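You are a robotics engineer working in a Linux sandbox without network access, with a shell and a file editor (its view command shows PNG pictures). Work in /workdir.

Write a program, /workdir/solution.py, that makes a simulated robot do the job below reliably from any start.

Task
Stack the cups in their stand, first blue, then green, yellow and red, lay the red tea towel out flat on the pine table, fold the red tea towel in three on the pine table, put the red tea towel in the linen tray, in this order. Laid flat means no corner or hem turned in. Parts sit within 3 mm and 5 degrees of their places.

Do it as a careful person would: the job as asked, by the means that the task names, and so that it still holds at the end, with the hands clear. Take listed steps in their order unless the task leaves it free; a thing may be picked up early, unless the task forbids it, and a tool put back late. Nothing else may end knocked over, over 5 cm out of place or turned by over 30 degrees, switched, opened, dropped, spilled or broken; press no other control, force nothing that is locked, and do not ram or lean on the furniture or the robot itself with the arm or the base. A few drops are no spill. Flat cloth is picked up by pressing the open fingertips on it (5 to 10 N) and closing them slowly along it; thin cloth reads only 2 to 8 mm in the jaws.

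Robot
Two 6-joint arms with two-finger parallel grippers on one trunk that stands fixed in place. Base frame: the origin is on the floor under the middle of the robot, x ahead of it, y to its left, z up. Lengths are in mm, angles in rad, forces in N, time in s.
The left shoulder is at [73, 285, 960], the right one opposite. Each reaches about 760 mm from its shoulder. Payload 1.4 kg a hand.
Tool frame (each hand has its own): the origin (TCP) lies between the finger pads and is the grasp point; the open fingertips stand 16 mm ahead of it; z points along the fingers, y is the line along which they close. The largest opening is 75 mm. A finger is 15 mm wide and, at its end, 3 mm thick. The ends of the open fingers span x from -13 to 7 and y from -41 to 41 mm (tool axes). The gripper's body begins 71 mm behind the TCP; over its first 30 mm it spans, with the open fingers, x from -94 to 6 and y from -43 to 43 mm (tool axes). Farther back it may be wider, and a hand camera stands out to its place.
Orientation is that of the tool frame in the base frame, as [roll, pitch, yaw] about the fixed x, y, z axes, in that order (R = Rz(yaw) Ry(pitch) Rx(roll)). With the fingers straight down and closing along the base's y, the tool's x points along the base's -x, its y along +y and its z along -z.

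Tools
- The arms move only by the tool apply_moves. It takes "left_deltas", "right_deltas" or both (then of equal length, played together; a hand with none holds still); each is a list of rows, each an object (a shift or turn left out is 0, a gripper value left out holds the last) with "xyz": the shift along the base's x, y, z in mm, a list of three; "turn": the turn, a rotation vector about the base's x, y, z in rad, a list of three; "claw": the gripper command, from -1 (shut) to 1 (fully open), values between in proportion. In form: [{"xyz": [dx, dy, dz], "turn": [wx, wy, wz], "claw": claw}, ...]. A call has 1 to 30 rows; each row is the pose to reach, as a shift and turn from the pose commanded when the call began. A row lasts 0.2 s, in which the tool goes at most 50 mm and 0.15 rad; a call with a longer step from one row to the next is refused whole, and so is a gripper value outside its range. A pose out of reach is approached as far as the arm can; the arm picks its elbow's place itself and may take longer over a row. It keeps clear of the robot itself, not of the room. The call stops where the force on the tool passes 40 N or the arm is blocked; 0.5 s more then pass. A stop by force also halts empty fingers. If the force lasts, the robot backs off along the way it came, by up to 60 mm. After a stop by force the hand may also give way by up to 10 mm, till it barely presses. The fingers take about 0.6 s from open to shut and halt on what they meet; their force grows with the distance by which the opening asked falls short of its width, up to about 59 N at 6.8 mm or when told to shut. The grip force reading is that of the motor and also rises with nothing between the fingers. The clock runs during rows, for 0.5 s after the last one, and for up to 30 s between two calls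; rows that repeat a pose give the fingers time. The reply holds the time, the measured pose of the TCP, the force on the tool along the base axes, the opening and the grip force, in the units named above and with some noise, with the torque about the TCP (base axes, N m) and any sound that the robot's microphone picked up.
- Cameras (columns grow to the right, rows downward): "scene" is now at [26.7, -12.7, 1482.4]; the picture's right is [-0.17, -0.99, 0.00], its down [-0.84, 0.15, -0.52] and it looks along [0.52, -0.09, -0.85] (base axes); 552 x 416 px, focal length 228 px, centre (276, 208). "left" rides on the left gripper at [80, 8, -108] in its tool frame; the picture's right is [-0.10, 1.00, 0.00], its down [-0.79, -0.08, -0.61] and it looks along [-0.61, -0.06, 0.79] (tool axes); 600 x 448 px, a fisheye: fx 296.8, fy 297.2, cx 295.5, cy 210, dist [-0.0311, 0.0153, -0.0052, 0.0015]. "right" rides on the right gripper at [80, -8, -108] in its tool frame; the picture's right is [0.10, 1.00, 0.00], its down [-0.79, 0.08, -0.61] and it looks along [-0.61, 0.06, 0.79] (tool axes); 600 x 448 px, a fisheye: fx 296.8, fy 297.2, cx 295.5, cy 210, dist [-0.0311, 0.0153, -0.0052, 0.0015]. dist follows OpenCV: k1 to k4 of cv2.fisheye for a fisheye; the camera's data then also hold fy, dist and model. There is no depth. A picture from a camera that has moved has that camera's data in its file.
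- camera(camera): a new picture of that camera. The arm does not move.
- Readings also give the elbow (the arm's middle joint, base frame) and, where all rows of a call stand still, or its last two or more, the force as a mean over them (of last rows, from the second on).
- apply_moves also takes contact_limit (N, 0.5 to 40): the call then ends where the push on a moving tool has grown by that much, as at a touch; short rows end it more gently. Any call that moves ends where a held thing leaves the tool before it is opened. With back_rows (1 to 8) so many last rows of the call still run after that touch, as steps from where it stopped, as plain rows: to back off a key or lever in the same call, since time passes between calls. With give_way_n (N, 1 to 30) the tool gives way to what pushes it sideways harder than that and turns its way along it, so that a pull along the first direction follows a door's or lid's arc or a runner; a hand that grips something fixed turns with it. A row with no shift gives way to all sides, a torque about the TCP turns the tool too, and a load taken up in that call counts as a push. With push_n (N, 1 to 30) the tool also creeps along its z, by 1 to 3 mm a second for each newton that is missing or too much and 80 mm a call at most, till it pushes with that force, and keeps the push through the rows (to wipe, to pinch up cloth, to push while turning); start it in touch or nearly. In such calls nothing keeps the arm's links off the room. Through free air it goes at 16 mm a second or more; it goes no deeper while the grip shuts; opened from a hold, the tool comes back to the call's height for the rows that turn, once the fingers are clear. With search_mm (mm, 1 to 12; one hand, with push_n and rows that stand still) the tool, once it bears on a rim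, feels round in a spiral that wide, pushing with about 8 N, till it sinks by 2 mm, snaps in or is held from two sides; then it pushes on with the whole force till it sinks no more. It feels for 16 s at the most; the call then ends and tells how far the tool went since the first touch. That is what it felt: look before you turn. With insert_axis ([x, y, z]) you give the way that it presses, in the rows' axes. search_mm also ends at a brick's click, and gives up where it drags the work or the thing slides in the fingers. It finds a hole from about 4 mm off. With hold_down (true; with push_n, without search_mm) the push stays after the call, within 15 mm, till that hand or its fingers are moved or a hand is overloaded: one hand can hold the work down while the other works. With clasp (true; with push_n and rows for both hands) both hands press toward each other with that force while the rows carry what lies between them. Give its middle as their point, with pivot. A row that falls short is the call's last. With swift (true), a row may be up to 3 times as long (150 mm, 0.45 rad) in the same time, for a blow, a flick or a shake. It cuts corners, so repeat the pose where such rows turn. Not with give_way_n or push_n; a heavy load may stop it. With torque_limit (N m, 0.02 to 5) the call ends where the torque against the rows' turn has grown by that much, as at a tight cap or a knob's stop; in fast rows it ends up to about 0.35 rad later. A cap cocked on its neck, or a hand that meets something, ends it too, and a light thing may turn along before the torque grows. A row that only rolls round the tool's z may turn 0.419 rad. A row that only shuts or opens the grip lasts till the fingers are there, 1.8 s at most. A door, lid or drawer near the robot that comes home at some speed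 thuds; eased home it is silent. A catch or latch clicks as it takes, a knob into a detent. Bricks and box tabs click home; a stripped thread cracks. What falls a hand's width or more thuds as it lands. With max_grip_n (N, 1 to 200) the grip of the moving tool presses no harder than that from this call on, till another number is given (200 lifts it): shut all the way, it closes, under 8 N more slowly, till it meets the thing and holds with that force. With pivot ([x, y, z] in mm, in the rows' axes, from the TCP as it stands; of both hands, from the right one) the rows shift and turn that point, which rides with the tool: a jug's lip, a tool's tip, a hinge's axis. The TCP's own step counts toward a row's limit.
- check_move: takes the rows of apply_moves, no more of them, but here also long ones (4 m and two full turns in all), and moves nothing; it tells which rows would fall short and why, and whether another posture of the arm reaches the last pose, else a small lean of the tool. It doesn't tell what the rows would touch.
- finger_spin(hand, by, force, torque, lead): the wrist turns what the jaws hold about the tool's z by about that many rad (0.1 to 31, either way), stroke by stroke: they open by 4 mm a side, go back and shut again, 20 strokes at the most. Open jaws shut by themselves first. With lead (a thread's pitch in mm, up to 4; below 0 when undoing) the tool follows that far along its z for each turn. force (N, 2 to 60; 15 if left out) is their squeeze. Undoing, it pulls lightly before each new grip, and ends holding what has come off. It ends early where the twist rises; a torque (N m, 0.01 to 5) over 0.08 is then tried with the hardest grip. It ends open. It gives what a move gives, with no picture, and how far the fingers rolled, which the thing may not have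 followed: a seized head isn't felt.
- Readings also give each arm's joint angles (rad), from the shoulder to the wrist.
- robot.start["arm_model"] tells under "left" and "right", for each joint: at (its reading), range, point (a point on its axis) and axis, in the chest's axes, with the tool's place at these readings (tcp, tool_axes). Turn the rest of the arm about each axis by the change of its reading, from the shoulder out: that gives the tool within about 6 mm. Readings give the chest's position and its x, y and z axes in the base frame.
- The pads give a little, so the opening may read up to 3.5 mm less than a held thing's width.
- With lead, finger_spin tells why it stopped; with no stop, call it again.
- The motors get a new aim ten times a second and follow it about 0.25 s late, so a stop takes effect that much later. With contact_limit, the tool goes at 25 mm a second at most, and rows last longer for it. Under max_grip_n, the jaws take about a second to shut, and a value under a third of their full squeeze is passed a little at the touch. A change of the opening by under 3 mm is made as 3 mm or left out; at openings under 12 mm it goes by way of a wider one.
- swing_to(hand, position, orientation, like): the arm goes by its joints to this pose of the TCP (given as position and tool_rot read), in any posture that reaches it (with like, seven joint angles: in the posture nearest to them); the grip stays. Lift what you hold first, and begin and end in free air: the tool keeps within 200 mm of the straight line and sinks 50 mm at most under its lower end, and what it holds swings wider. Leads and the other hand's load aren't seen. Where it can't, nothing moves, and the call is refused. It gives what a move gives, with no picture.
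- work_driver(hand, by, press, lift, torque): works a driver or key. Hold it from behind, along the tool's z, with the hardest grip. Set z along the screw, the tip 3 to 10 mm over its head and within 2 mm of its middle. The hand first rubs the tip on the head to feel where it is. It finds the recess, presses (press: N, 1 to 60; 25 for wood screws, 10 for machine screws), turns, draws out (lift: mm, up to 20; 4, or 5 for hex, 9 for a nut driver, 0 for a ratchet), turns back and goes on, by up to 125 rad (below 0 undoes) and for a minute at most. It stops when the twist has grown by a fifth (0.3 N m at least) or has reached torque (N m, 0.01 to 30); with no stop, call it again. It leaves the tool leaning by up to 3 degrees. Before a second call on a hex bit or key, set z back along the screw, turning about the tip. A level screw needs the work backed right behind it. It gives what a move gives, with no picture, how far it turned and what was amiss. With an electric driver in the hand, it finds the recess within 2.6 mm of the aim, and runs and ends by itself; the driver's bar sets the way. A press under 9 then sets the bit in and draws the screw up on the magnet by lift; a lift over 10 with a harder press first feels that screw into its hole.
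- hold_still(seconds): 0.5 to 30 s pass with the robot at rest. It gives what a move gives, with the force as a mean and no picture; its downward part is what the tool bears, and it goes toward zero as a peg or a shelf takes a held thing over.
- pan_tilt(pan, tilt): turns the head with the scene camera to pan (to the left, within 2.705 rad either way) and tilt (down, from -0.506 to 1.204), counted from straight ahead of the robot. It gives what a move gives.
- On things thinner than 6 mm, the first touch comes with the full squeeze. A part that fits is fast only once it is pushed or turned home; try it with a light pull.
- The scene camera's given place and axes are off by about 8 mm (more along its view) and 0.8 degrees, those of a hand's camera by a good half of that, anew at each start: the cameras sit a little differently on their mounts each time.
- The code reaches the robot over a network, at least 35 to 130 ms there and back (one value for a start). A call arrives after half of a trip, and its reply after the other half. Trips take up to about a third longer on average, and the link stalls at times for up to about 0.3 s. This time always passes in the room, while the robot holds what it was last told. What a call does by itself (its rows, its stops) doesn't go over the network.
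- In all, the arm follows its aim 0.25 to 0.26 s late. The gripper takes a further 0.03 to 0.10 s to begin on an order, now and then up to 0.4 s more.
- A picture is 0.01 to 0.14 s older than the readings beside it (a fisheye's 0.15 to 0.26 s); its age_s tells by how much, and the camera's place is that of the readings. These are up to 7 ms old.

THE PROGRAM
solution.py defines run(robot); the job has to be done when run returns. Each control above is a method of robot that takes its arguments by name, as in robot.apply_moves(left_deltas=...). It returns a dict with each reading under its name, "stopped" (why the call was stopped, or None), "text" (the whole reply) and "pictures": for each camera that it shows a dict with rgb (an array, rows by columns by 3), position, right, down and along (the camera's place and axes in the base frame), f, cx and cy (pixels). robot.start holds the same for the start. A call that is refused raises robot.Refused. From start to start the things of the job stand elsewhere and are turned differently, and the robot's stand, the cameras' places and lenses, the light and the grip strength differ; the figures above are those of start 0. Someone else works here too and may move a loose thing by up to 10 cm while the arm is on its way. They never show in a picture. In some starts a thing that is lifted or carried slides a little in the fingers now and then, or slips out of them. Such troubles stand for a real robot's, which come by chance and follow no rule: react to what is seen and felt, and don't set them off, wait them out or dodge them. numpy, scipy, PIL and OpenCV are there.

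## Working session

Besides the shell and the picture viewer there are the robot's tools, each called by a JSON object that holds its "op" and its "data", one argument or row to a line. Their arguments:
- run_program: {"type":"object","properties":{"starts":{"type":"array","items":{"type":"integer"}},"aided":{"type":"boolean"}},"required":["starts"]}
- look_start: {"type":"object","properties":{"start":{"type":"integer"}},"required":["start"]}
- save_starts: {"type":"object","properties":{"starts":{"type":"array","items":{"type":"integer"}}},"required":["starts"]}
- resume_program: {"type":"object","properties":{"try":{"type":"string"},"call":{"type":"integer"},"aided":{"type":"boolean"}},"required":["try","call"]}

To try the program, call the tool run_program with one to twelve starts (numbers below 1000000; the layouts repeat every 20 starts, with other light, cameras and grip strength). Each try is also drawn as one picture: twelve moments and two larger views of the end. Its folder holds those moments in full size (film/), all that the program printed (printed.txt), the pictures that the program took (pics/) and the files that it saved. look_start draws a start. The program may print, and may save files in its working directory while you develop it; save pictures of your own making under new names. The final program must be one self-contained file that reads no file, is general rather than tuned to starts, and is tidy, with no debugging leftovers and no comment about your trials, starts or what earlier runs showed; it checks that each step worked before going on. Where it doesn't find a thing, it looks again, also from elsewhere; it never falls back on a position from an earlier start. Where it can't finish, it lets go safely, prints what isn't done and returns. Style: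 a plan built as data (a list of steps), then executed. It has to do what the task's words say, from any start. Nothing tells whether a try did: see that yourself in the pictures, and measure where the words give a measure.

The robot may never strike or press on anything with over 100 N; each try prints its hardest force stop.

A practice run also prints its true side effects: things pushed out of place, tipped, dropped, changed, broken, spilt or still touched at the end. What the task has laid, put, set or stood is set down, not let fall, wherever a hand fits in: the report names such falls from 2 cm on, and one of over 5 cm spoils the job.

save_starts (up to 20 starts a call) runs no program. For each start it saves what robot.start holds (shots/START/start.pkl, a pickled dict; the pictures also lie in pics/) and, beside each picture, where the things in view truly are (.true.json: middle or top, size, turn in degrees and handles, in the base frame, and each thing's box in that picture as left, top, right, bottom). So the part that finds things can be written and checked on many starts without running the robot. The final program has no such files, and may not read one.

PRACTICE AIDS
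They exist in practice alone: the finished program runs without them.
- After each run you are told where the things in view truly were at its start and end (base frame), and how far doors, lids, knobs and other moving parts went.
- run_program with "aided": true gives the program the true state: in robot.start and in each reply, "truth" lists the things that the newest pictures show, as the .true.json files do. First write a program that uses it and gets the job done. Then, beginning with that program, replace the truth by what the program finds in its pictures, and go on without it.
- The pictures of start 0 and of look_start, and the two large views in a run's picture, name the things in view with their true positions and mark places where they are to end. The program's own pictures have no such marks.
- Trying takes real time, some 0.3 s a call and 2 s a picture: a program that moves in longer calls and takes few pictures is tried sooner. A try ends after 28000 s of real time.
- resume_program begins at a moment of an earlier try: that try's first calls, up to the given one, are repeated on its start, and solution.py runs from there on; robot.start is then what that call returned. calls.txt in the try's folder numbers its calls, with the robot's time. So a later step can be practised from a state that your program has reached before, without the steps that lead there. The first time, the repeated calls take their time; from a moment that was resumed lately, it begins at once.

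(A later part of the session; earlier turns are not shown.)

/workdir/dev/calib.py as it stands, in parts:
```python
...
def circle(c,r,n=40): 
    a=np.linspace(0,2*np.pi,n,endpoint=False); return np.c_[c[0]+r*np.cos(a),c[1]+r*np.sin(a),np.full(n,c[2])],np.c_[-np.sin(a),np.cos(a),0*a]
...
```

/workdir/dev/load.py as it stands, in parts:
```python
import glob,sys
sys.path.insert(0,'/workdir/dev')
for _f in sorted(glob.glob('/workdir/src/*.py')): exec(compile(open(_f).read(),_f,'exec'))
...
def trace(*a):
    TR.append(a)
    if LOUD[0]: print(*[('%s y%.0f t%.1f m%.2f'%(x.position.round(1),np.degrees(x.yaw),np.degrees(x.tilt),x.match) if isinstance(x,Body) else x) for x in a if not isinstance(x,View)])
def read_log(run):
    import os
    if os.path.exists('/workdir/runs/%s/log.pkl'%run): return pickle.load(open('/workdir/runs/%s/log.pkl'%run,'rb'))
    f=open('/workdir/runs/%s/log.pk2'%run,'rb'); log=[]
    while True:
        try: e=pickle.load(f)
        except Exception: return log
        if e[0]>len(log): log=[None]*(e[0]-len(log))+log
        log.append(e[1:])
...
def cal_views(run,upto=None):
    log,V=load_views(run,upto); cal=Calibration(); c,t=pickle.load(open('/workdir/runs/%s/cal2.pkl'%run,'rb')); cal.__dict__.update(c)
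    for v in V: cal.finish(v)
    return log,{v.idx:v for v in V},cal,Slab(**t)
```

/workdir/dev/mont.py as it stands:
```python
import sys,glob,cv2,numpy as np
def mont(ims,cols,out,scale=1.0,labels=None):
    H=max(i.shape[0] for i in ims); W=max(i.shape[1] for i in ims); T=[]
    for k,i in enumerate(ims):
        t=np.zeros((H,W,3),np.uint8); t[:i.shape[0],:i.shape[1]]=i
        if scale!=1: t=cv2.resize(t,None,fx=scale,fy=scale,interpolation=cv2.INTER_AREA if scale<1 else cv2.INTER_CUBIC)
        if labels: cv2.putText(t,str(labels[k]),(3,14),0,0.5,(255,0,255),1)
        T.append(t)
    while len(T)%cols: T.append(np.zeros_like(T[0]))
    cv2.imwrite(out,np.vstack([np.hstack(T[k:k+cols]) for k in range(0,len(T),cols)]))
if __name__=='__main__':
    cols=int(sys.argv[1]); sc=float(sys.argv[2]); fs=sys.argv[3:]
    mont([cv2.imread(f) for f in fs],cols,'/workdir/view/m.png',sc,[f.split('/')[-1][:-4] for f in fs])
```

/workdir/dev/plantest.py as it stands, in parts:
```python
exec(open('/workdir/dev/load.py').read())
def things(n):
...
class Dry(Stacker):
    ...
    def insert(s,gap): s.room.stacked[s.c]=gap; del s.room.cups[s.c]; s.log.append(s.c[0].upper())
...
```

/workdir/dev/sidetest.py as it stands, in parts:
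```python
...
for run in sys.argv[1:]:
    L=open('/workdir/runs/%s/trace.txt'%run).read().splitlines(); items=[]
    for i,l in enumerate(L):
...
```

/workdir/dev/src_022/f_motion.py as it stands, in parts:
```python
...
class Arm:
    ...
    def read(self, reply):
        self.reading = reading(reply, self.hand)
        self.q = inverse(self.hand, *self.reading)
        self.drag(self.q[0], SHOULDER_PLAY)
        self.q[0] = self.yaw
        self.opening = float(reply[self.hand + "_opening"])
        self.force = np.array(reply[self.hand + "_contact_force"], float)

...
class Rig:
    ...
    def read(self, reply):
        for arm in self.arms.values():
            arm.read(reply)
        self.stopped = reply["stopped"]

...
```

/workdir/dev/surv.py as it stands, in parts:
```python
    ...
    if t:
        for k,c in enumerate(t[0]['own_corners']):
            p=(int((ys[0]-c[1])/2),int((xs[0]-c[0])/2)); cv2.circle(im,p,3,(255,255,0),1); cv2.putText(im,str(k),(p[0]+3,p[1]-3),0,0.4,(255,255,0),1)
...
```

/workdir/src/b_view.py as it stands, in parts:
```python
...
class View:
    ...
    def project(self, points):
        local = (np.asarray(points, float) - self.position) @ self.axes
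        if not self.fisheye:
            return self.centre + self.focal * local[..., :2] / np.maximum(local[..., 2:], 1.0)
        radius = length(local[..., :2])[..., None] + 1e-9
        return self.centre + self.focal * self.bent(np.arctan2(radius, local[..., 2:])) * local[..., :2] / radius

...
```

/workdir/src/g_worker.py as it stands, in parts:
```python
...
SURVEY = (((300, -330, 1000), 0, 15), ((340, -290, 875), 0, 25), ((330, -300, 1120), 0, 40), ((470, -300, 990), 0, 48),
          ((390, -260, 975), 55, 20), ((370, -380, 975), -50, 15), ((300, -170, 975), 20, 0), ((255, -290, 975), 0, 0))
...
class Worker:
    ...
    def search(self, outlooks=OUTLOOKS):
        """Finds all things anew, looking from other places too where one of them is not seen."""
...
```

View /workdir/view/m.png

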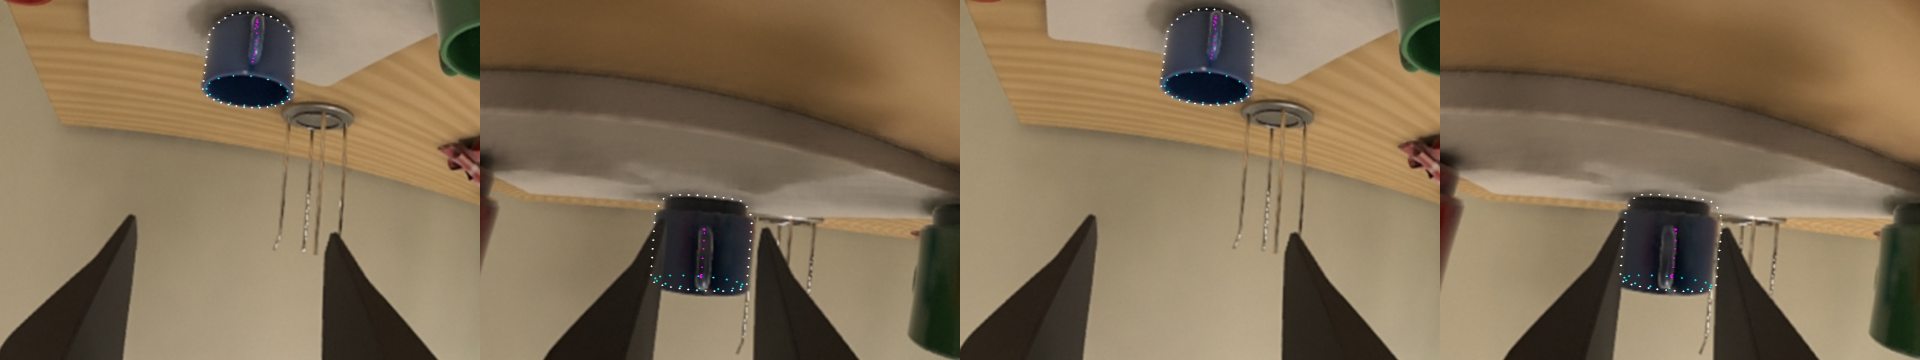

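```bash
cd /workdir; python3 - <<'EOF'
s=open('dev/load.py').read()
s=s.replace("if e[0]>len(log): log=[None]*(e[0]-len(log))+log","if e[0]>len(log): log=log+[None]*(e[0]-len(log))")
open('dev/load.py','w').write(s)
EOF
python3 dev/sidetest.py 031_start{104,106,113,116,119,111}
```

```text
104 82 blue pre  el -0.10 old 0.80 [-5.3  1.1  1.2] new 0.83 [-0.7  0.4  1. ] t0.5
104 125 blue pre  el -0.09 old 0.80 [-3.5  0.5  2.4] new 0.83 [-0.4 -0.9  2.5] t0.6
104 139 blue post el 0.17 old 0.48 [-5.2 -2.7  0.7] new 0.46 [ 1.8 -3.  -1.9] t1.5
104 148 green pre  el -0.10 old 0.00 [0. 0. 0.] new 0.00 [0. 0. 0.] t0.0
104 188 green pre  el -0.11 old 0.71 [-2.3  1.1  2.4] new 0.73 [ 4.1 -0.8  1.6] t1.1
104 202 green post el 0.21 old 0.49 [-4.7 -0.2  0.7] new 0.60 [-6.5  0.9  2.2] t1.9
104 209 yellow pre  el -0.10 old 0.80 [-0.5  0.5  3.4] new 0.80 [1.6 1.2 3.5] t0.6
104 223 yellow post el 0.19 old 0.49 [-3.5  1.9  1.1] new 0.79 [-8.8  0.1  2.5] t2.6
104 242 red pre  el -0.10 old 0.77 [-2.   0.4  0.5] new 0.83 [0.8 0.9 0.3] t1.5
104 255 red post el 0.21 old 0.57 [-8.3  0.5  0.8] new 0.85 [-7.   0.5  2.4] t0.3
106 61 blue pre  el -0.10 old 0.77 [-10.1   1.   -0.8] new 0.80 [-3.6  1.7 -1.3] t1.8
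106 78 blue post el 0.21 old 0.81 [-1.2  0.2  0.1] new 0.73 [-5.3  0.8  0.1] t2.3
106 85 green pre  el -0.10 old 0.90 [-3.5  2.9 -1.7] new 0.83 [ 4.2 -0.4 -2.6] t0.7
106 97 green post el 0.20 old 0.87 [-11.1   0.1  -0.4] new 0.73 [-7.9  0.9  0.9] t2.6
106 116 yellow pre  el -0.10 old 0.80 [-0.6  1.8 -2.6] new 0.87 [ 2.1  2.4 -2.6] t0.8
106 129 yellow post el 0.19 old 0.74 [-5.3  1.3  1.7] new 0.88 [-5.3 -2.3  2.8] t3.4
106 148 red pre  el -0.10 old 0.17 [0.2 0.9 1.2] new 0.90 [-1.5  0.9 -3.6] t1.4
106 175 red pre  el -0.10 old 0.87 [-0.5  1.9 -2.2] new 0.91 [ 2.   3.1 -2.2] t0.4
106 191 red post el 0.18 old 0.93 [-3.7 -0.4  1.6] new 0.90 [-3.4 -0.3  1.5] t0.8
113 77 blue pre  el -0.13 old 0.64 [-3.   1.   2.2] new 0.92 [2.5 1.3 1.5] t0.8
113 121 blue pre  el -0.13 old 0.28 [0.2 1.3 1.4] new 0.92 [5.7 2.2 3. ] t0.8
113 148 blue pre  el -0.13 old 0.13 [ 0.5 -2.4  1.5] new 0.77 [ 5.1 -0.7  2.6] t0.6
113 175 blue pre  el -0.13 old 0.31 [-0.2  1.1  0.9] new 0.92 [5.6 1.8 3.1] t0.4
113 202 blue pre  el -0.13 old 0.10 [ 0.2 -3.   1.2] new 0.80 [5.6 2.2 2.7] t0.4
113 229 blue pre  el -0.14 old 0.43 [-0.5 -1.3  2.7] new 0.77 [ 5.2 -1.3  2. ] t0.6
113 256 blue pre  el -0.13 old 0.69 [-1.6  1.4  3.1] new 0.94 [3.8 1.5 2.8] t1.0
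113 271 blue post el 0.17 old 0.63 [-3.3  0.3  2.6] new 0.65 [-6.8  0.1 -1.9] t5.9
113 290 green pre  el -0.14 old 0.81 [-1.1  1.5  2.1] new 0.94 [2.4 1.1 1.8] t0.4
113 303 green post el 0.18 old 0.44 [-2.8 -1.1  1.7] new 0.56 [-6.1  1.1  2.9] t1.1
113 310 yellow pre  el -0.13 old 0.94 [2.4 1.8 2.7] new 0.92 [5.3 2.7 2.6] t1.3
113 322 yellow post el 0.17 old 0.51 [-7.9  1.6  0.6] new 0.38 [-0.3  2.8 -1.5] t0.9
113 329 red pre  el -0.13 old 0.91 [0.2 0.6 2.5] new 0.53 [-1.3  4.6  2.2] t0.5
113 372 red pre  el -0.13 old 0.87 [-0.9  1.7  2.9] new 0.91 [3.  3.5 2.5] t0.6
113 385 red post el 0.18 old 0.62 [-4.5 -0.5  2.5] new 0.88 [-5.3 -0.8  3.2] t2.4
116 36 blue pre  el -0.13 old 0.91 [-6.2  0.6 -0.7] new 0.87 [-4.8 -0.6 -0.7] t1.2
116 50 blue post el 0.19 old 0.87 [ 1.9 -0.5 -0.6] new 0.73 [-3.8 -1.6 -0.7] t2.8
116 69 green pre  el -0.13 old 0.44 [2.7 0.9 2.1] new 0.92 [ 3.7  1.1 -3.5] t1.3
116 96 green pre  el -0.13 old 0.86 [-1.1  1.2 -1.4] new 0.95 [ 4.6  1.9 -1.6] t1.3
116 109 green post el 0.17 old 0.77 [-3.5 -1.  -0.5] new 0.83 [-1.7 -0.8  0.9] t4.4
116 129 yellow pre  el -0.13 old 0.94 [-3.4  0.9  0.5] new 0.92 [ 1.1  2.  -0.1] t0.4
116 141 yellow post el 0.18 old 0.73 [-5.3 -1.4 -0.6] new 0.77 [-3.5 -1.   0.5] t3.4
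116 159 red pre  el -0.13 old 0.60 [-7.1 -0.5  1.3] new 0.90 [-9.4 -1.1  1.7] t1.0
116 174 red post el 0.18 old 0.93 [-3.1  0.6 -0.4] new 0.83 [-2.2  1.  -0. ] t1.1
119 59 blue pre  el -0.10 old 0.97 [-7.2  0.7  2.1] new 0.97 [-5.5  0.5  2.1] t0.9
119 78 blue post el 0.19 old 0.53 [-5.   0.   1.3] new 0.40 [-4.4  0.5 -1.9] t1.6
119 137 green pre  el -0.11 old 0.67 [3.6 2.1 2.9] new 0.77 [8.9 1.4 2.4] t1.9
119 152 green post el 0.19 old 0.47 [-4.1  2.7  0.9] new 0.52 [-5.4  1.6  2.4] t0.8
119 159 yellow pre  el -0.10 old 0.17 [-1.   2.7  0.6] new 0.73 [5.8 1.3 3.6] t0.9
119 186 yellow pre  el -0.09 old 0.83 [2.2 0.  3.4] new 0.90 [5.8 1.1 3.4] t0.7
119 198 yellow post el 0.17 old 0.54 [-7.9 -1.5  1.3] new 0.75 [-5.8 -0.7  3.2] t0.5
119 205 red pre  el -0.11 old 0.57 [-2.7  0.7  3.6] new 0.50 [-0.1  5.6  2.7] t1.5
119 224 red post el 0.23 old 0.33 [ 0.   1.8 -0.6] new 0.85 [-6.5  3.2  3.1] t1.0
111 46 blue pre  el -0.13 old 0.81 [-1.8  3.  -0.8] new 0.95 [ 2.9  3.5 -1.1] t1.1
111 63 blue post el 0.19 old 0.71 [-2.3  0.8  2.6] new 0.69 [-1.4  1.1  2.4] t1.2
111 82 green pre  el -0.14 old 0.70 [-2.1  2.4 -2.1] new 0.83 [ 1.2  1.7 -2.3] t1.5
111 96 green post el 0.15 old 0.46 [-5.4  2.1  0.9] new 0.60 [-7.5  0.5  2.7] t2.1
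111 115 yellow pre  el -0.13 old 0.95 [-1.4  0.2 -1.7] new 0.95 [ 0.6  0.5 -1.7] t0.9
111 127 yellow post el 0.18 old 0.54 [-9.   1.1  1.2] new 0.67 [-7.4  0.3  2.8] t0.7
111 145 red pre  el -0.13 old 0.92 [ 0.6  1.4 -1.7] new 0.92 [ 3.8  2.  -1.5] t0.9
111 164 red post el 0.15 old 0.56 [-2.6  1.1  2.7] new 0.88 [-1.5  1.3  4. ] t3.1
```

View /workdir/view/m.png

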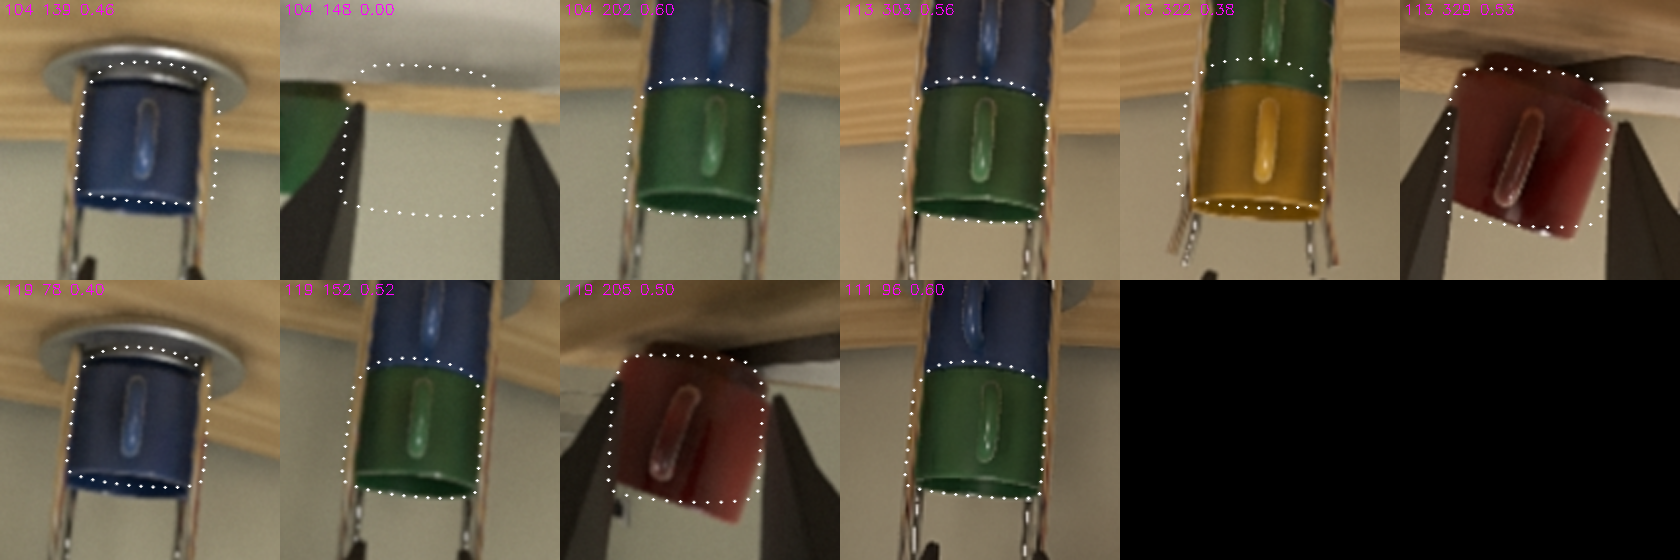

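```bash
cd /workdir; python3 - <<'EOF'
import sys; sys.path.insert(0,'dev')
from load import *
log,V,cal,table=cal_views('031_start103',set(range(663,774)))
ims=[];lab=[]
for i,v in V.items():
    if v.fisheye: continue
    im=cv2.resize(v.rgb[0:300,110:450,::-1],None,fx=1.15,fy=1.15,interpolation=cv2.INTER_CUBIC).copy()
    t=[t for t in v.truth or [] if 'towel' in t['name']]
    if t:
        for k,c in enumerate(t[0]['own_corners']):
            p=((v.project(np.array(c,float))-[110,0])*1.15).astype(int); cv2.circle(im,tuple(p),3,(255,255,0),1); cv2.putText(im,str(k),(p[0]+3,p[1]-3),0,0.4,(255,255,0),1)
        print(i,np.array(t[0]['own_corners']).round().astype(int).tolist())
    ims.append(im); lab.append(str(i))
mont(ims,5,'view/m.png',1,lab)
EOF
awk '$1>=663' runs/031_start103/trace.txt | grep -E "stretch|DIAG|PINCH|sharpen" | cut -c1-120
```

```text
663 [[496, 134, 742], [419, 9, 741], [422, -50, 750], [565, 83, 741]]
675 [[496, 179, 741], [581, 126, 741], [659, 184, 742], [525, 176, 746]]
686 [[588, 24, 912], [504, 121, 744], [387, 126, 746], [559, 57, 743]]
695 [[423, -21, 1135], [496, 293, 965], [490, 351, 1111], [471, 136, 987]]
702 [[525, 44, 741], [740, 237, 765], [653, 233, 902], [551, 181, 743]]
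711 [[469, -16, 1118], [508, 226, 977], [492, 331, 1111], [475, 48, 1057]]
718 [[634, 25, 913], [590, 58, 741], [441, 130, 768], [638, 2, 840]]
727 [[466, -22, 1127], [523, 219, 989], [444, 347, 1152], [490, 1, 1039]]
737 [[494, 87, 741], [611, 102, 744], [370, 94, 770], [608, 117, 751]]
749 [[473, 201, 741], [630, 206, 743], [485, 188, 768], [492, -29, 755]]
759 [[625, 35, 742], [496, 146, 742], [520, 48, 753], [648, -8, 938]]
768 [[487, -5, 946], [495, 299, 1096], [464, 323, 1141], [493, -41, 1144]]
669 894s PINCH left 50.0 3.0 False roll -1 lean 12 elbow 1.05 3.7
677 920s sharpen right [492.3 137.3 742. ] [ 1.9 15.7  0. ]
683 929s PINCH right 46.0 9.0 False roll 15 lean 45 elbow 1.05 1.9
688 945s sharpen left [374.8 100.  742. ] [ -7.2 -12.2   0. ]
693 957s PINCH left 46.0 9.0 False roll -30 lean 2 elbow 1.49 3.4
694 963s stretch 380.0 365.18 3.4 1.9
694 963s DIAGONAL 365.18 TRUE 0.22 top 944 [[588,24,911],[504,121,745],[387,126,746],[559,57,743]] sides [210 117 185 17
704 989s sharpen right [517.6  56.  742. ] [ 1.4 10.4  0. ]
709 997s PINCH right 46.0 9.0 False roll 9 lean 33 elbow 0.99 4.0
710 1002s stretch 380.0 342.86 4.0 4.0
710 1002s DIAGONAL 342.86 TRUE 0.17 top 974 [[525,44,741],[734,238,763],[653,233,902],[551,181,743]] sides [286 161 196 
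720 1024s sharpen left [461.4 142.5 742. ] [ -8.6 -13.7   0. ]
725 1031s PINCH left 46.0 9.0 False roll 4 lean 8 elbow 1.33 2.8
726 1037s stretch 380.0 364.05 2.8 4.0
726 1037s DIAGONAL 364.05 TRUE 0.18 top 966 [[634,24,912],[590,58,741],[441,130,768],[639,1,839]] sides [180 168 247  77
743 1077s PINCH left 50.0 3.0 False roll 3 lean 23 elbow 1.10 3.7
751 1102s sharpen right [473.3  -8.3 742. ] [ 3.9 -1.5  0. ]
756 1110s PINCH right 46.0 9.0 False roll -4 lean 18 elbow 1.14 3.4
761 1126s sharpen left [494.9 182.4 742. ] [-3.2 -5.   0. ]
766 1135s PINCH left 46.0 9.0 False roll 29 lean 5 elbow 1.07 4.7
767 1140s stretch 380.0 343.06 4.3 3.4
767 1140s DIAGONAL 343.06 TRUE 0.20 top 967 [[624,35,742],[496,146,742],[520,48,753],[648,-8,938]] sides [169 101 232 20
```

View /workdir/view/m.png

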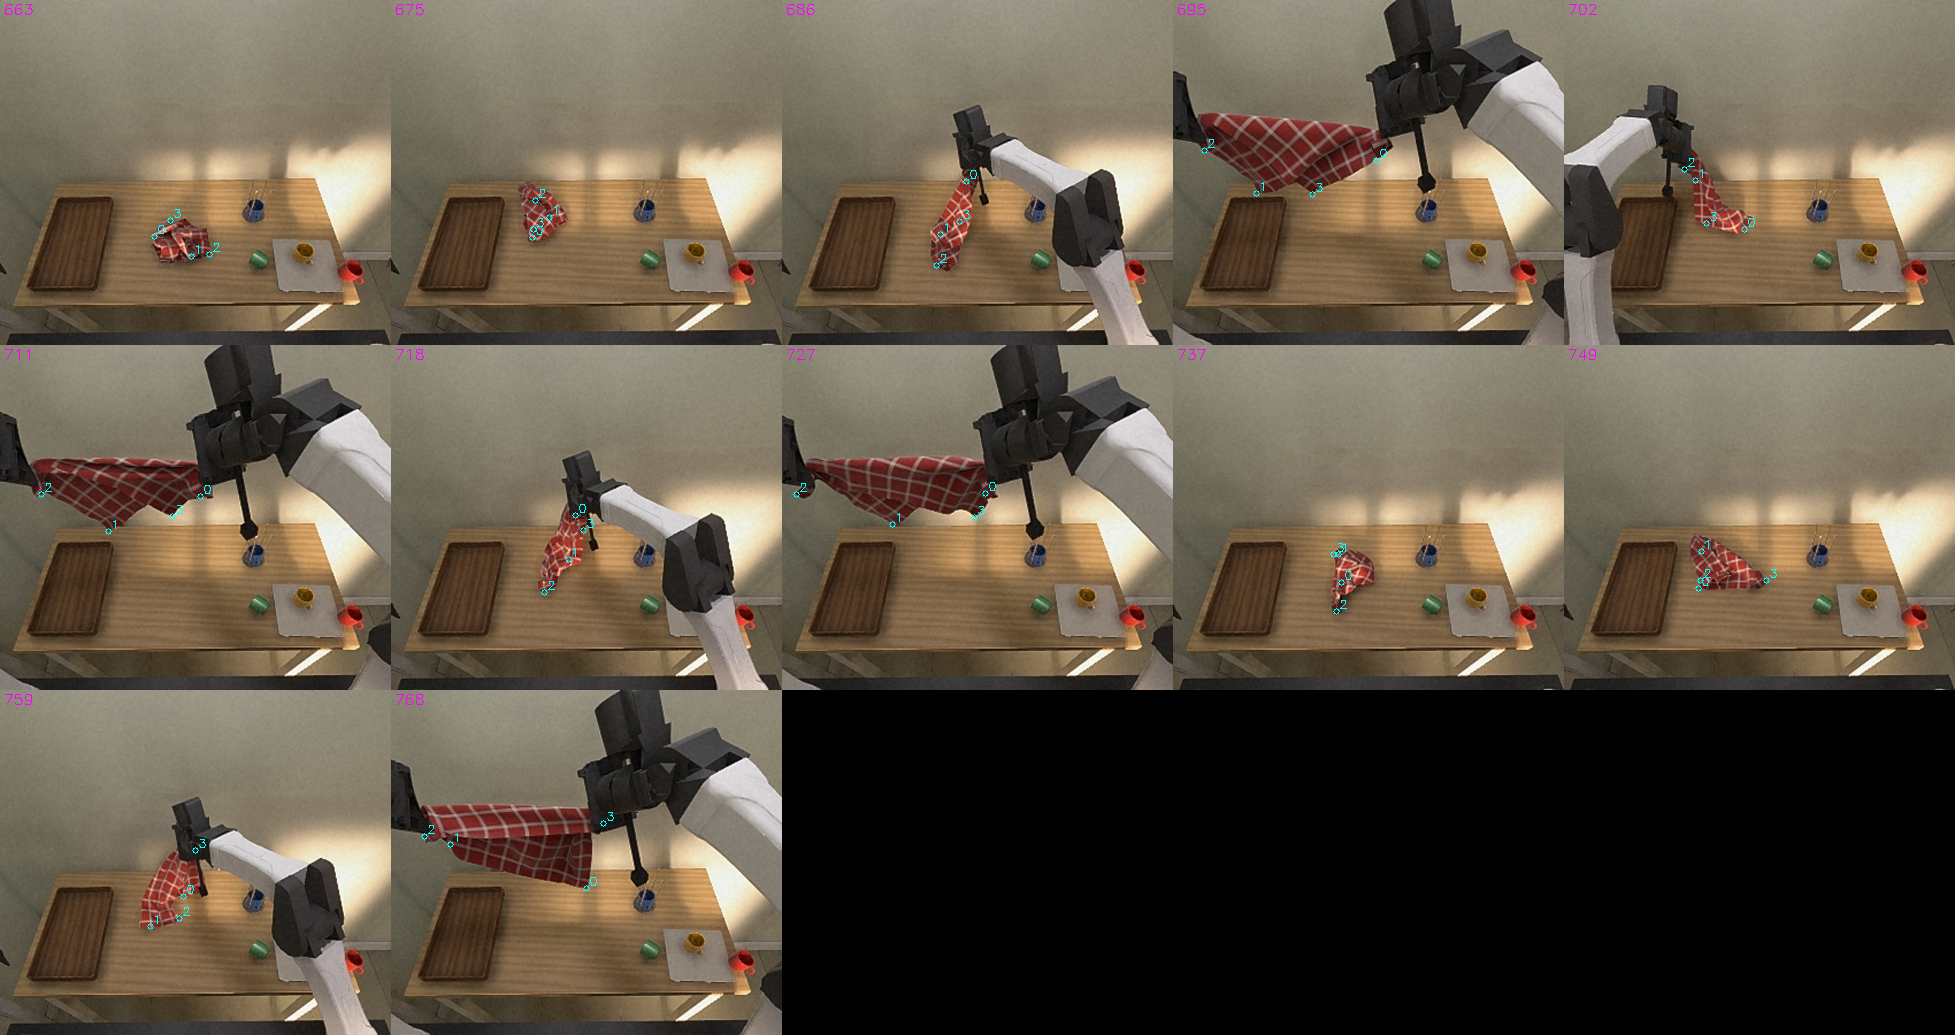

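```bash
cd /workdir; python3 - <<'EOF'
import glob,re
for d in sorted(glob.glob('runs/0[23]*_start*')):
    try: L=open(d+'/trace.txt').read().splitlines()
    except: continue
    out=[]
    for l in L:
        p=l.split()
        if len(p)<3: continue
        if p[2]=='DIAGONAL': out.append('\n   D%.0f'%float(p[3]))
        elif p[2]=='end':
            m=re.search(r'\] (\d+\.\d+) \[([^\]]*)\]',l); out.append('e%s:%.0f/%s'%(p[3].split('.')[0],float(m[1]),'/'.join('%.0f'%float(x) for x in m[2].split())))
        elif p[2]=='SURVEY' and out:
            m=re.search(r'TRUE (\S+)',l); 
            if m and float(m[1])>0.3: out.append('[%s]'%m[1])
        elif p[2]=='stretch': last=float(p[4])
        elif p[2]=='away': out.append('span%.0f'%float(p[-1]))
    if any('e-' in o for o in out): print(d[5:],' '.join(out))
EOF
```

```text
Traceback (most recent call last):
  File "<stdin>", line 11, in <module>
TypeError: 'NoneType' object is not subscriptable
```

```bash
cd /workdir; python3 - <<'EOF'
import glob,re
for d in sorted(glob.glob('runs/0[23]*_start*')):
    try: L=open(d+'/trace.txt').read().splitlines()
    except: continue
    out=[]
    for l in L:
        p=l.split()
        if len(p)<3: continue
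        if p[2]=='DIAGONAL': out.append('| D%.0f'%float(p[3]))
        elif p[2]=='end':
            m=re.search(r'\] (\d+\.\d+) \[([^\]]*)\]',l)
            if m: out.append('e%s:%.0f/%s'%(p[3].split('.')[0],float(m[1]),'/'.join('%.0f'%float(x) for x in m[2].split())))
        elif p[2]=='SURVEY' and out:
            m=re.search(r'TRUE (\S+)',l); 
            if m and float(m[1])>0.3: out.append('[%s]'%m[1])
        elif p[2]=='away': out.append('span%.0f'%float(p[-1]))
    if any('e-' in o for o in out): print(d[5:],' '.join(out))
EOF
```

```text
031_start100 | D492 [0.49] e-36:241/110/45 [0.66] e0:285/98/107 span217 [1.00] [1.00] [0.37] [0.37] [0.35]
031_start102 | D467 [0.44] e-36:239/120/50 [0.44] e-36:235/119/53
031_start104 | D491 [0.43] e-36:282/107/59 [0.54] e0:278/87/101 span220 [0.93] e180:284/101/115 [0.54] e0:282/105/95 span217 [0.94] e180:284/106/105 [0.56] e0:287/98/104 span219 [0.95] | D376 | D410 [0.46] e-36:224/99/65 [0.36] e-36:255/99/102 [0.43] [0.43] [0.43]
031_start105 | D418 [0.34] e-36:183/110/59 | D415 [0.35] e-36:238/112/50 [0.70] e0:276/105/114 span228 [1.00] [1.00] [0.37] [0.37] [0.33]
031_start106 | D491 [0.32] | D436 [0.46] e-36:248/105/54 [0.61] e0:272/107/112 span224 [1.00] [1.00] [0.37] [0.37] [0.33]
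031_start111 | D401 [0.44] e-36:337/163/58 [0.38] e-36:252/123/137 [0.38] e-36:253/121/138 | D352 | D465 [0.49] e-36:206/107/50 [0.50] e0:216/80/104 span162 [0.76] e180:199/116/102 [0.52] e0:229/81/109 span186
031_start113 | D468 | D486 [0.44] e-36:248/133/79 [0.62] e0:281/96/108 span232 [0.98] e180:278/121/109 [0.52] e0:277/77/101 span216 [0.96] e180:279/121/108 [0.54] e0:267/100/106 span231 [0.98] | D438 [0.40] e-36:222/111/58
031_start116 | D484 [0.50] e-36:246/111/45 [0.64] e0:282/106/109 span220 [1.00] [1.00] [0.42] [0.42] [0.39]
031_start119 | D433 [0.48] e-36:215/111/53 [0.43] e0:193/110/99 span143 [0.82] e180:245/126/98 [0.40] e0:210/95/120
```

```bash
cd /workdir; cat > dev/tails.py <<'EOF'
import sys,re; sys.path.insert(0,'/workdir/dev')
from load import *
ims=[];lab=[]
for run in sys.argv[1:]:
    L=open('/workdir/runs/%s/trace.txt'%run).read().splitlines(); items=[]
    for i,l in enumerate(L):
        m=re.match(r'(\d+) \d+s sharpen (\w+) \[([^\]]*)\] \[([^\]]*)\]',l)
        if m and ' SURVEY ' in L[i-1]:
            nxt=[x for x in L[i:i+12] if 'PINCH' in x]; D=[x.split()[3] for x in L[i:i+40] if 'DIAGONAL' in x]
            if nxt and 'False' in nxt[0] and '46.0' in nxt[0]: items.append((int(m[1]),m[2],np.array(m[3].split(),float)+np.array(m[4].split(),float),nxt[0].split()[-1],D[0][:3] if D else ''))
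    log,V,cal,table=cal_views(run,{it[0] for it in items})
    for n,hand,tip,op,D in items:
        v=V[n]; ys=tip[1]+np.arange(90,-90,-.75); xs=tip[0]+np.arange(130,-50,-.75)
        g=np.dstack([*np.meshgrid(xs,ys,indexing='ij'),np.full((len(xs),len(ys)),744.)]); px=v.project(g).astype(np.float32)
        im=cv2.remap(v.rgb[...,::-1],px[...,0],px[...,1],cv2.INTER_CUBIC).copy()
        t=[t for t in v.truth or [] if 'towel' in t['name']]
        for k,c in enumerate(t[0]['own_corners'] if t else []):
            p=(int((ys[0]-c[1])/.75),int((xs[0]-c[0])/.75)); cv2.circle(im,p,3,(255,255,0),1); cv2.putText(im,'%d:%d'%(k,c[2]-740),(p[0]+3,p[1]-3),0,0.4,(255,255,0),1)
        cv2.circle(im,(120,173),2,(0,255,0),-1)
        ims.append(im); lab.append('%s %d %s %s D%s'%(run[-3:],n,hand[0],op,D))
mont(ims,8,'/workdir/view/m.png',1,lab)
EOF
python3 dev/tails.py 031_start{100,102,103,104,105,106,111,113,116,119}
```

```text
(no output)
```

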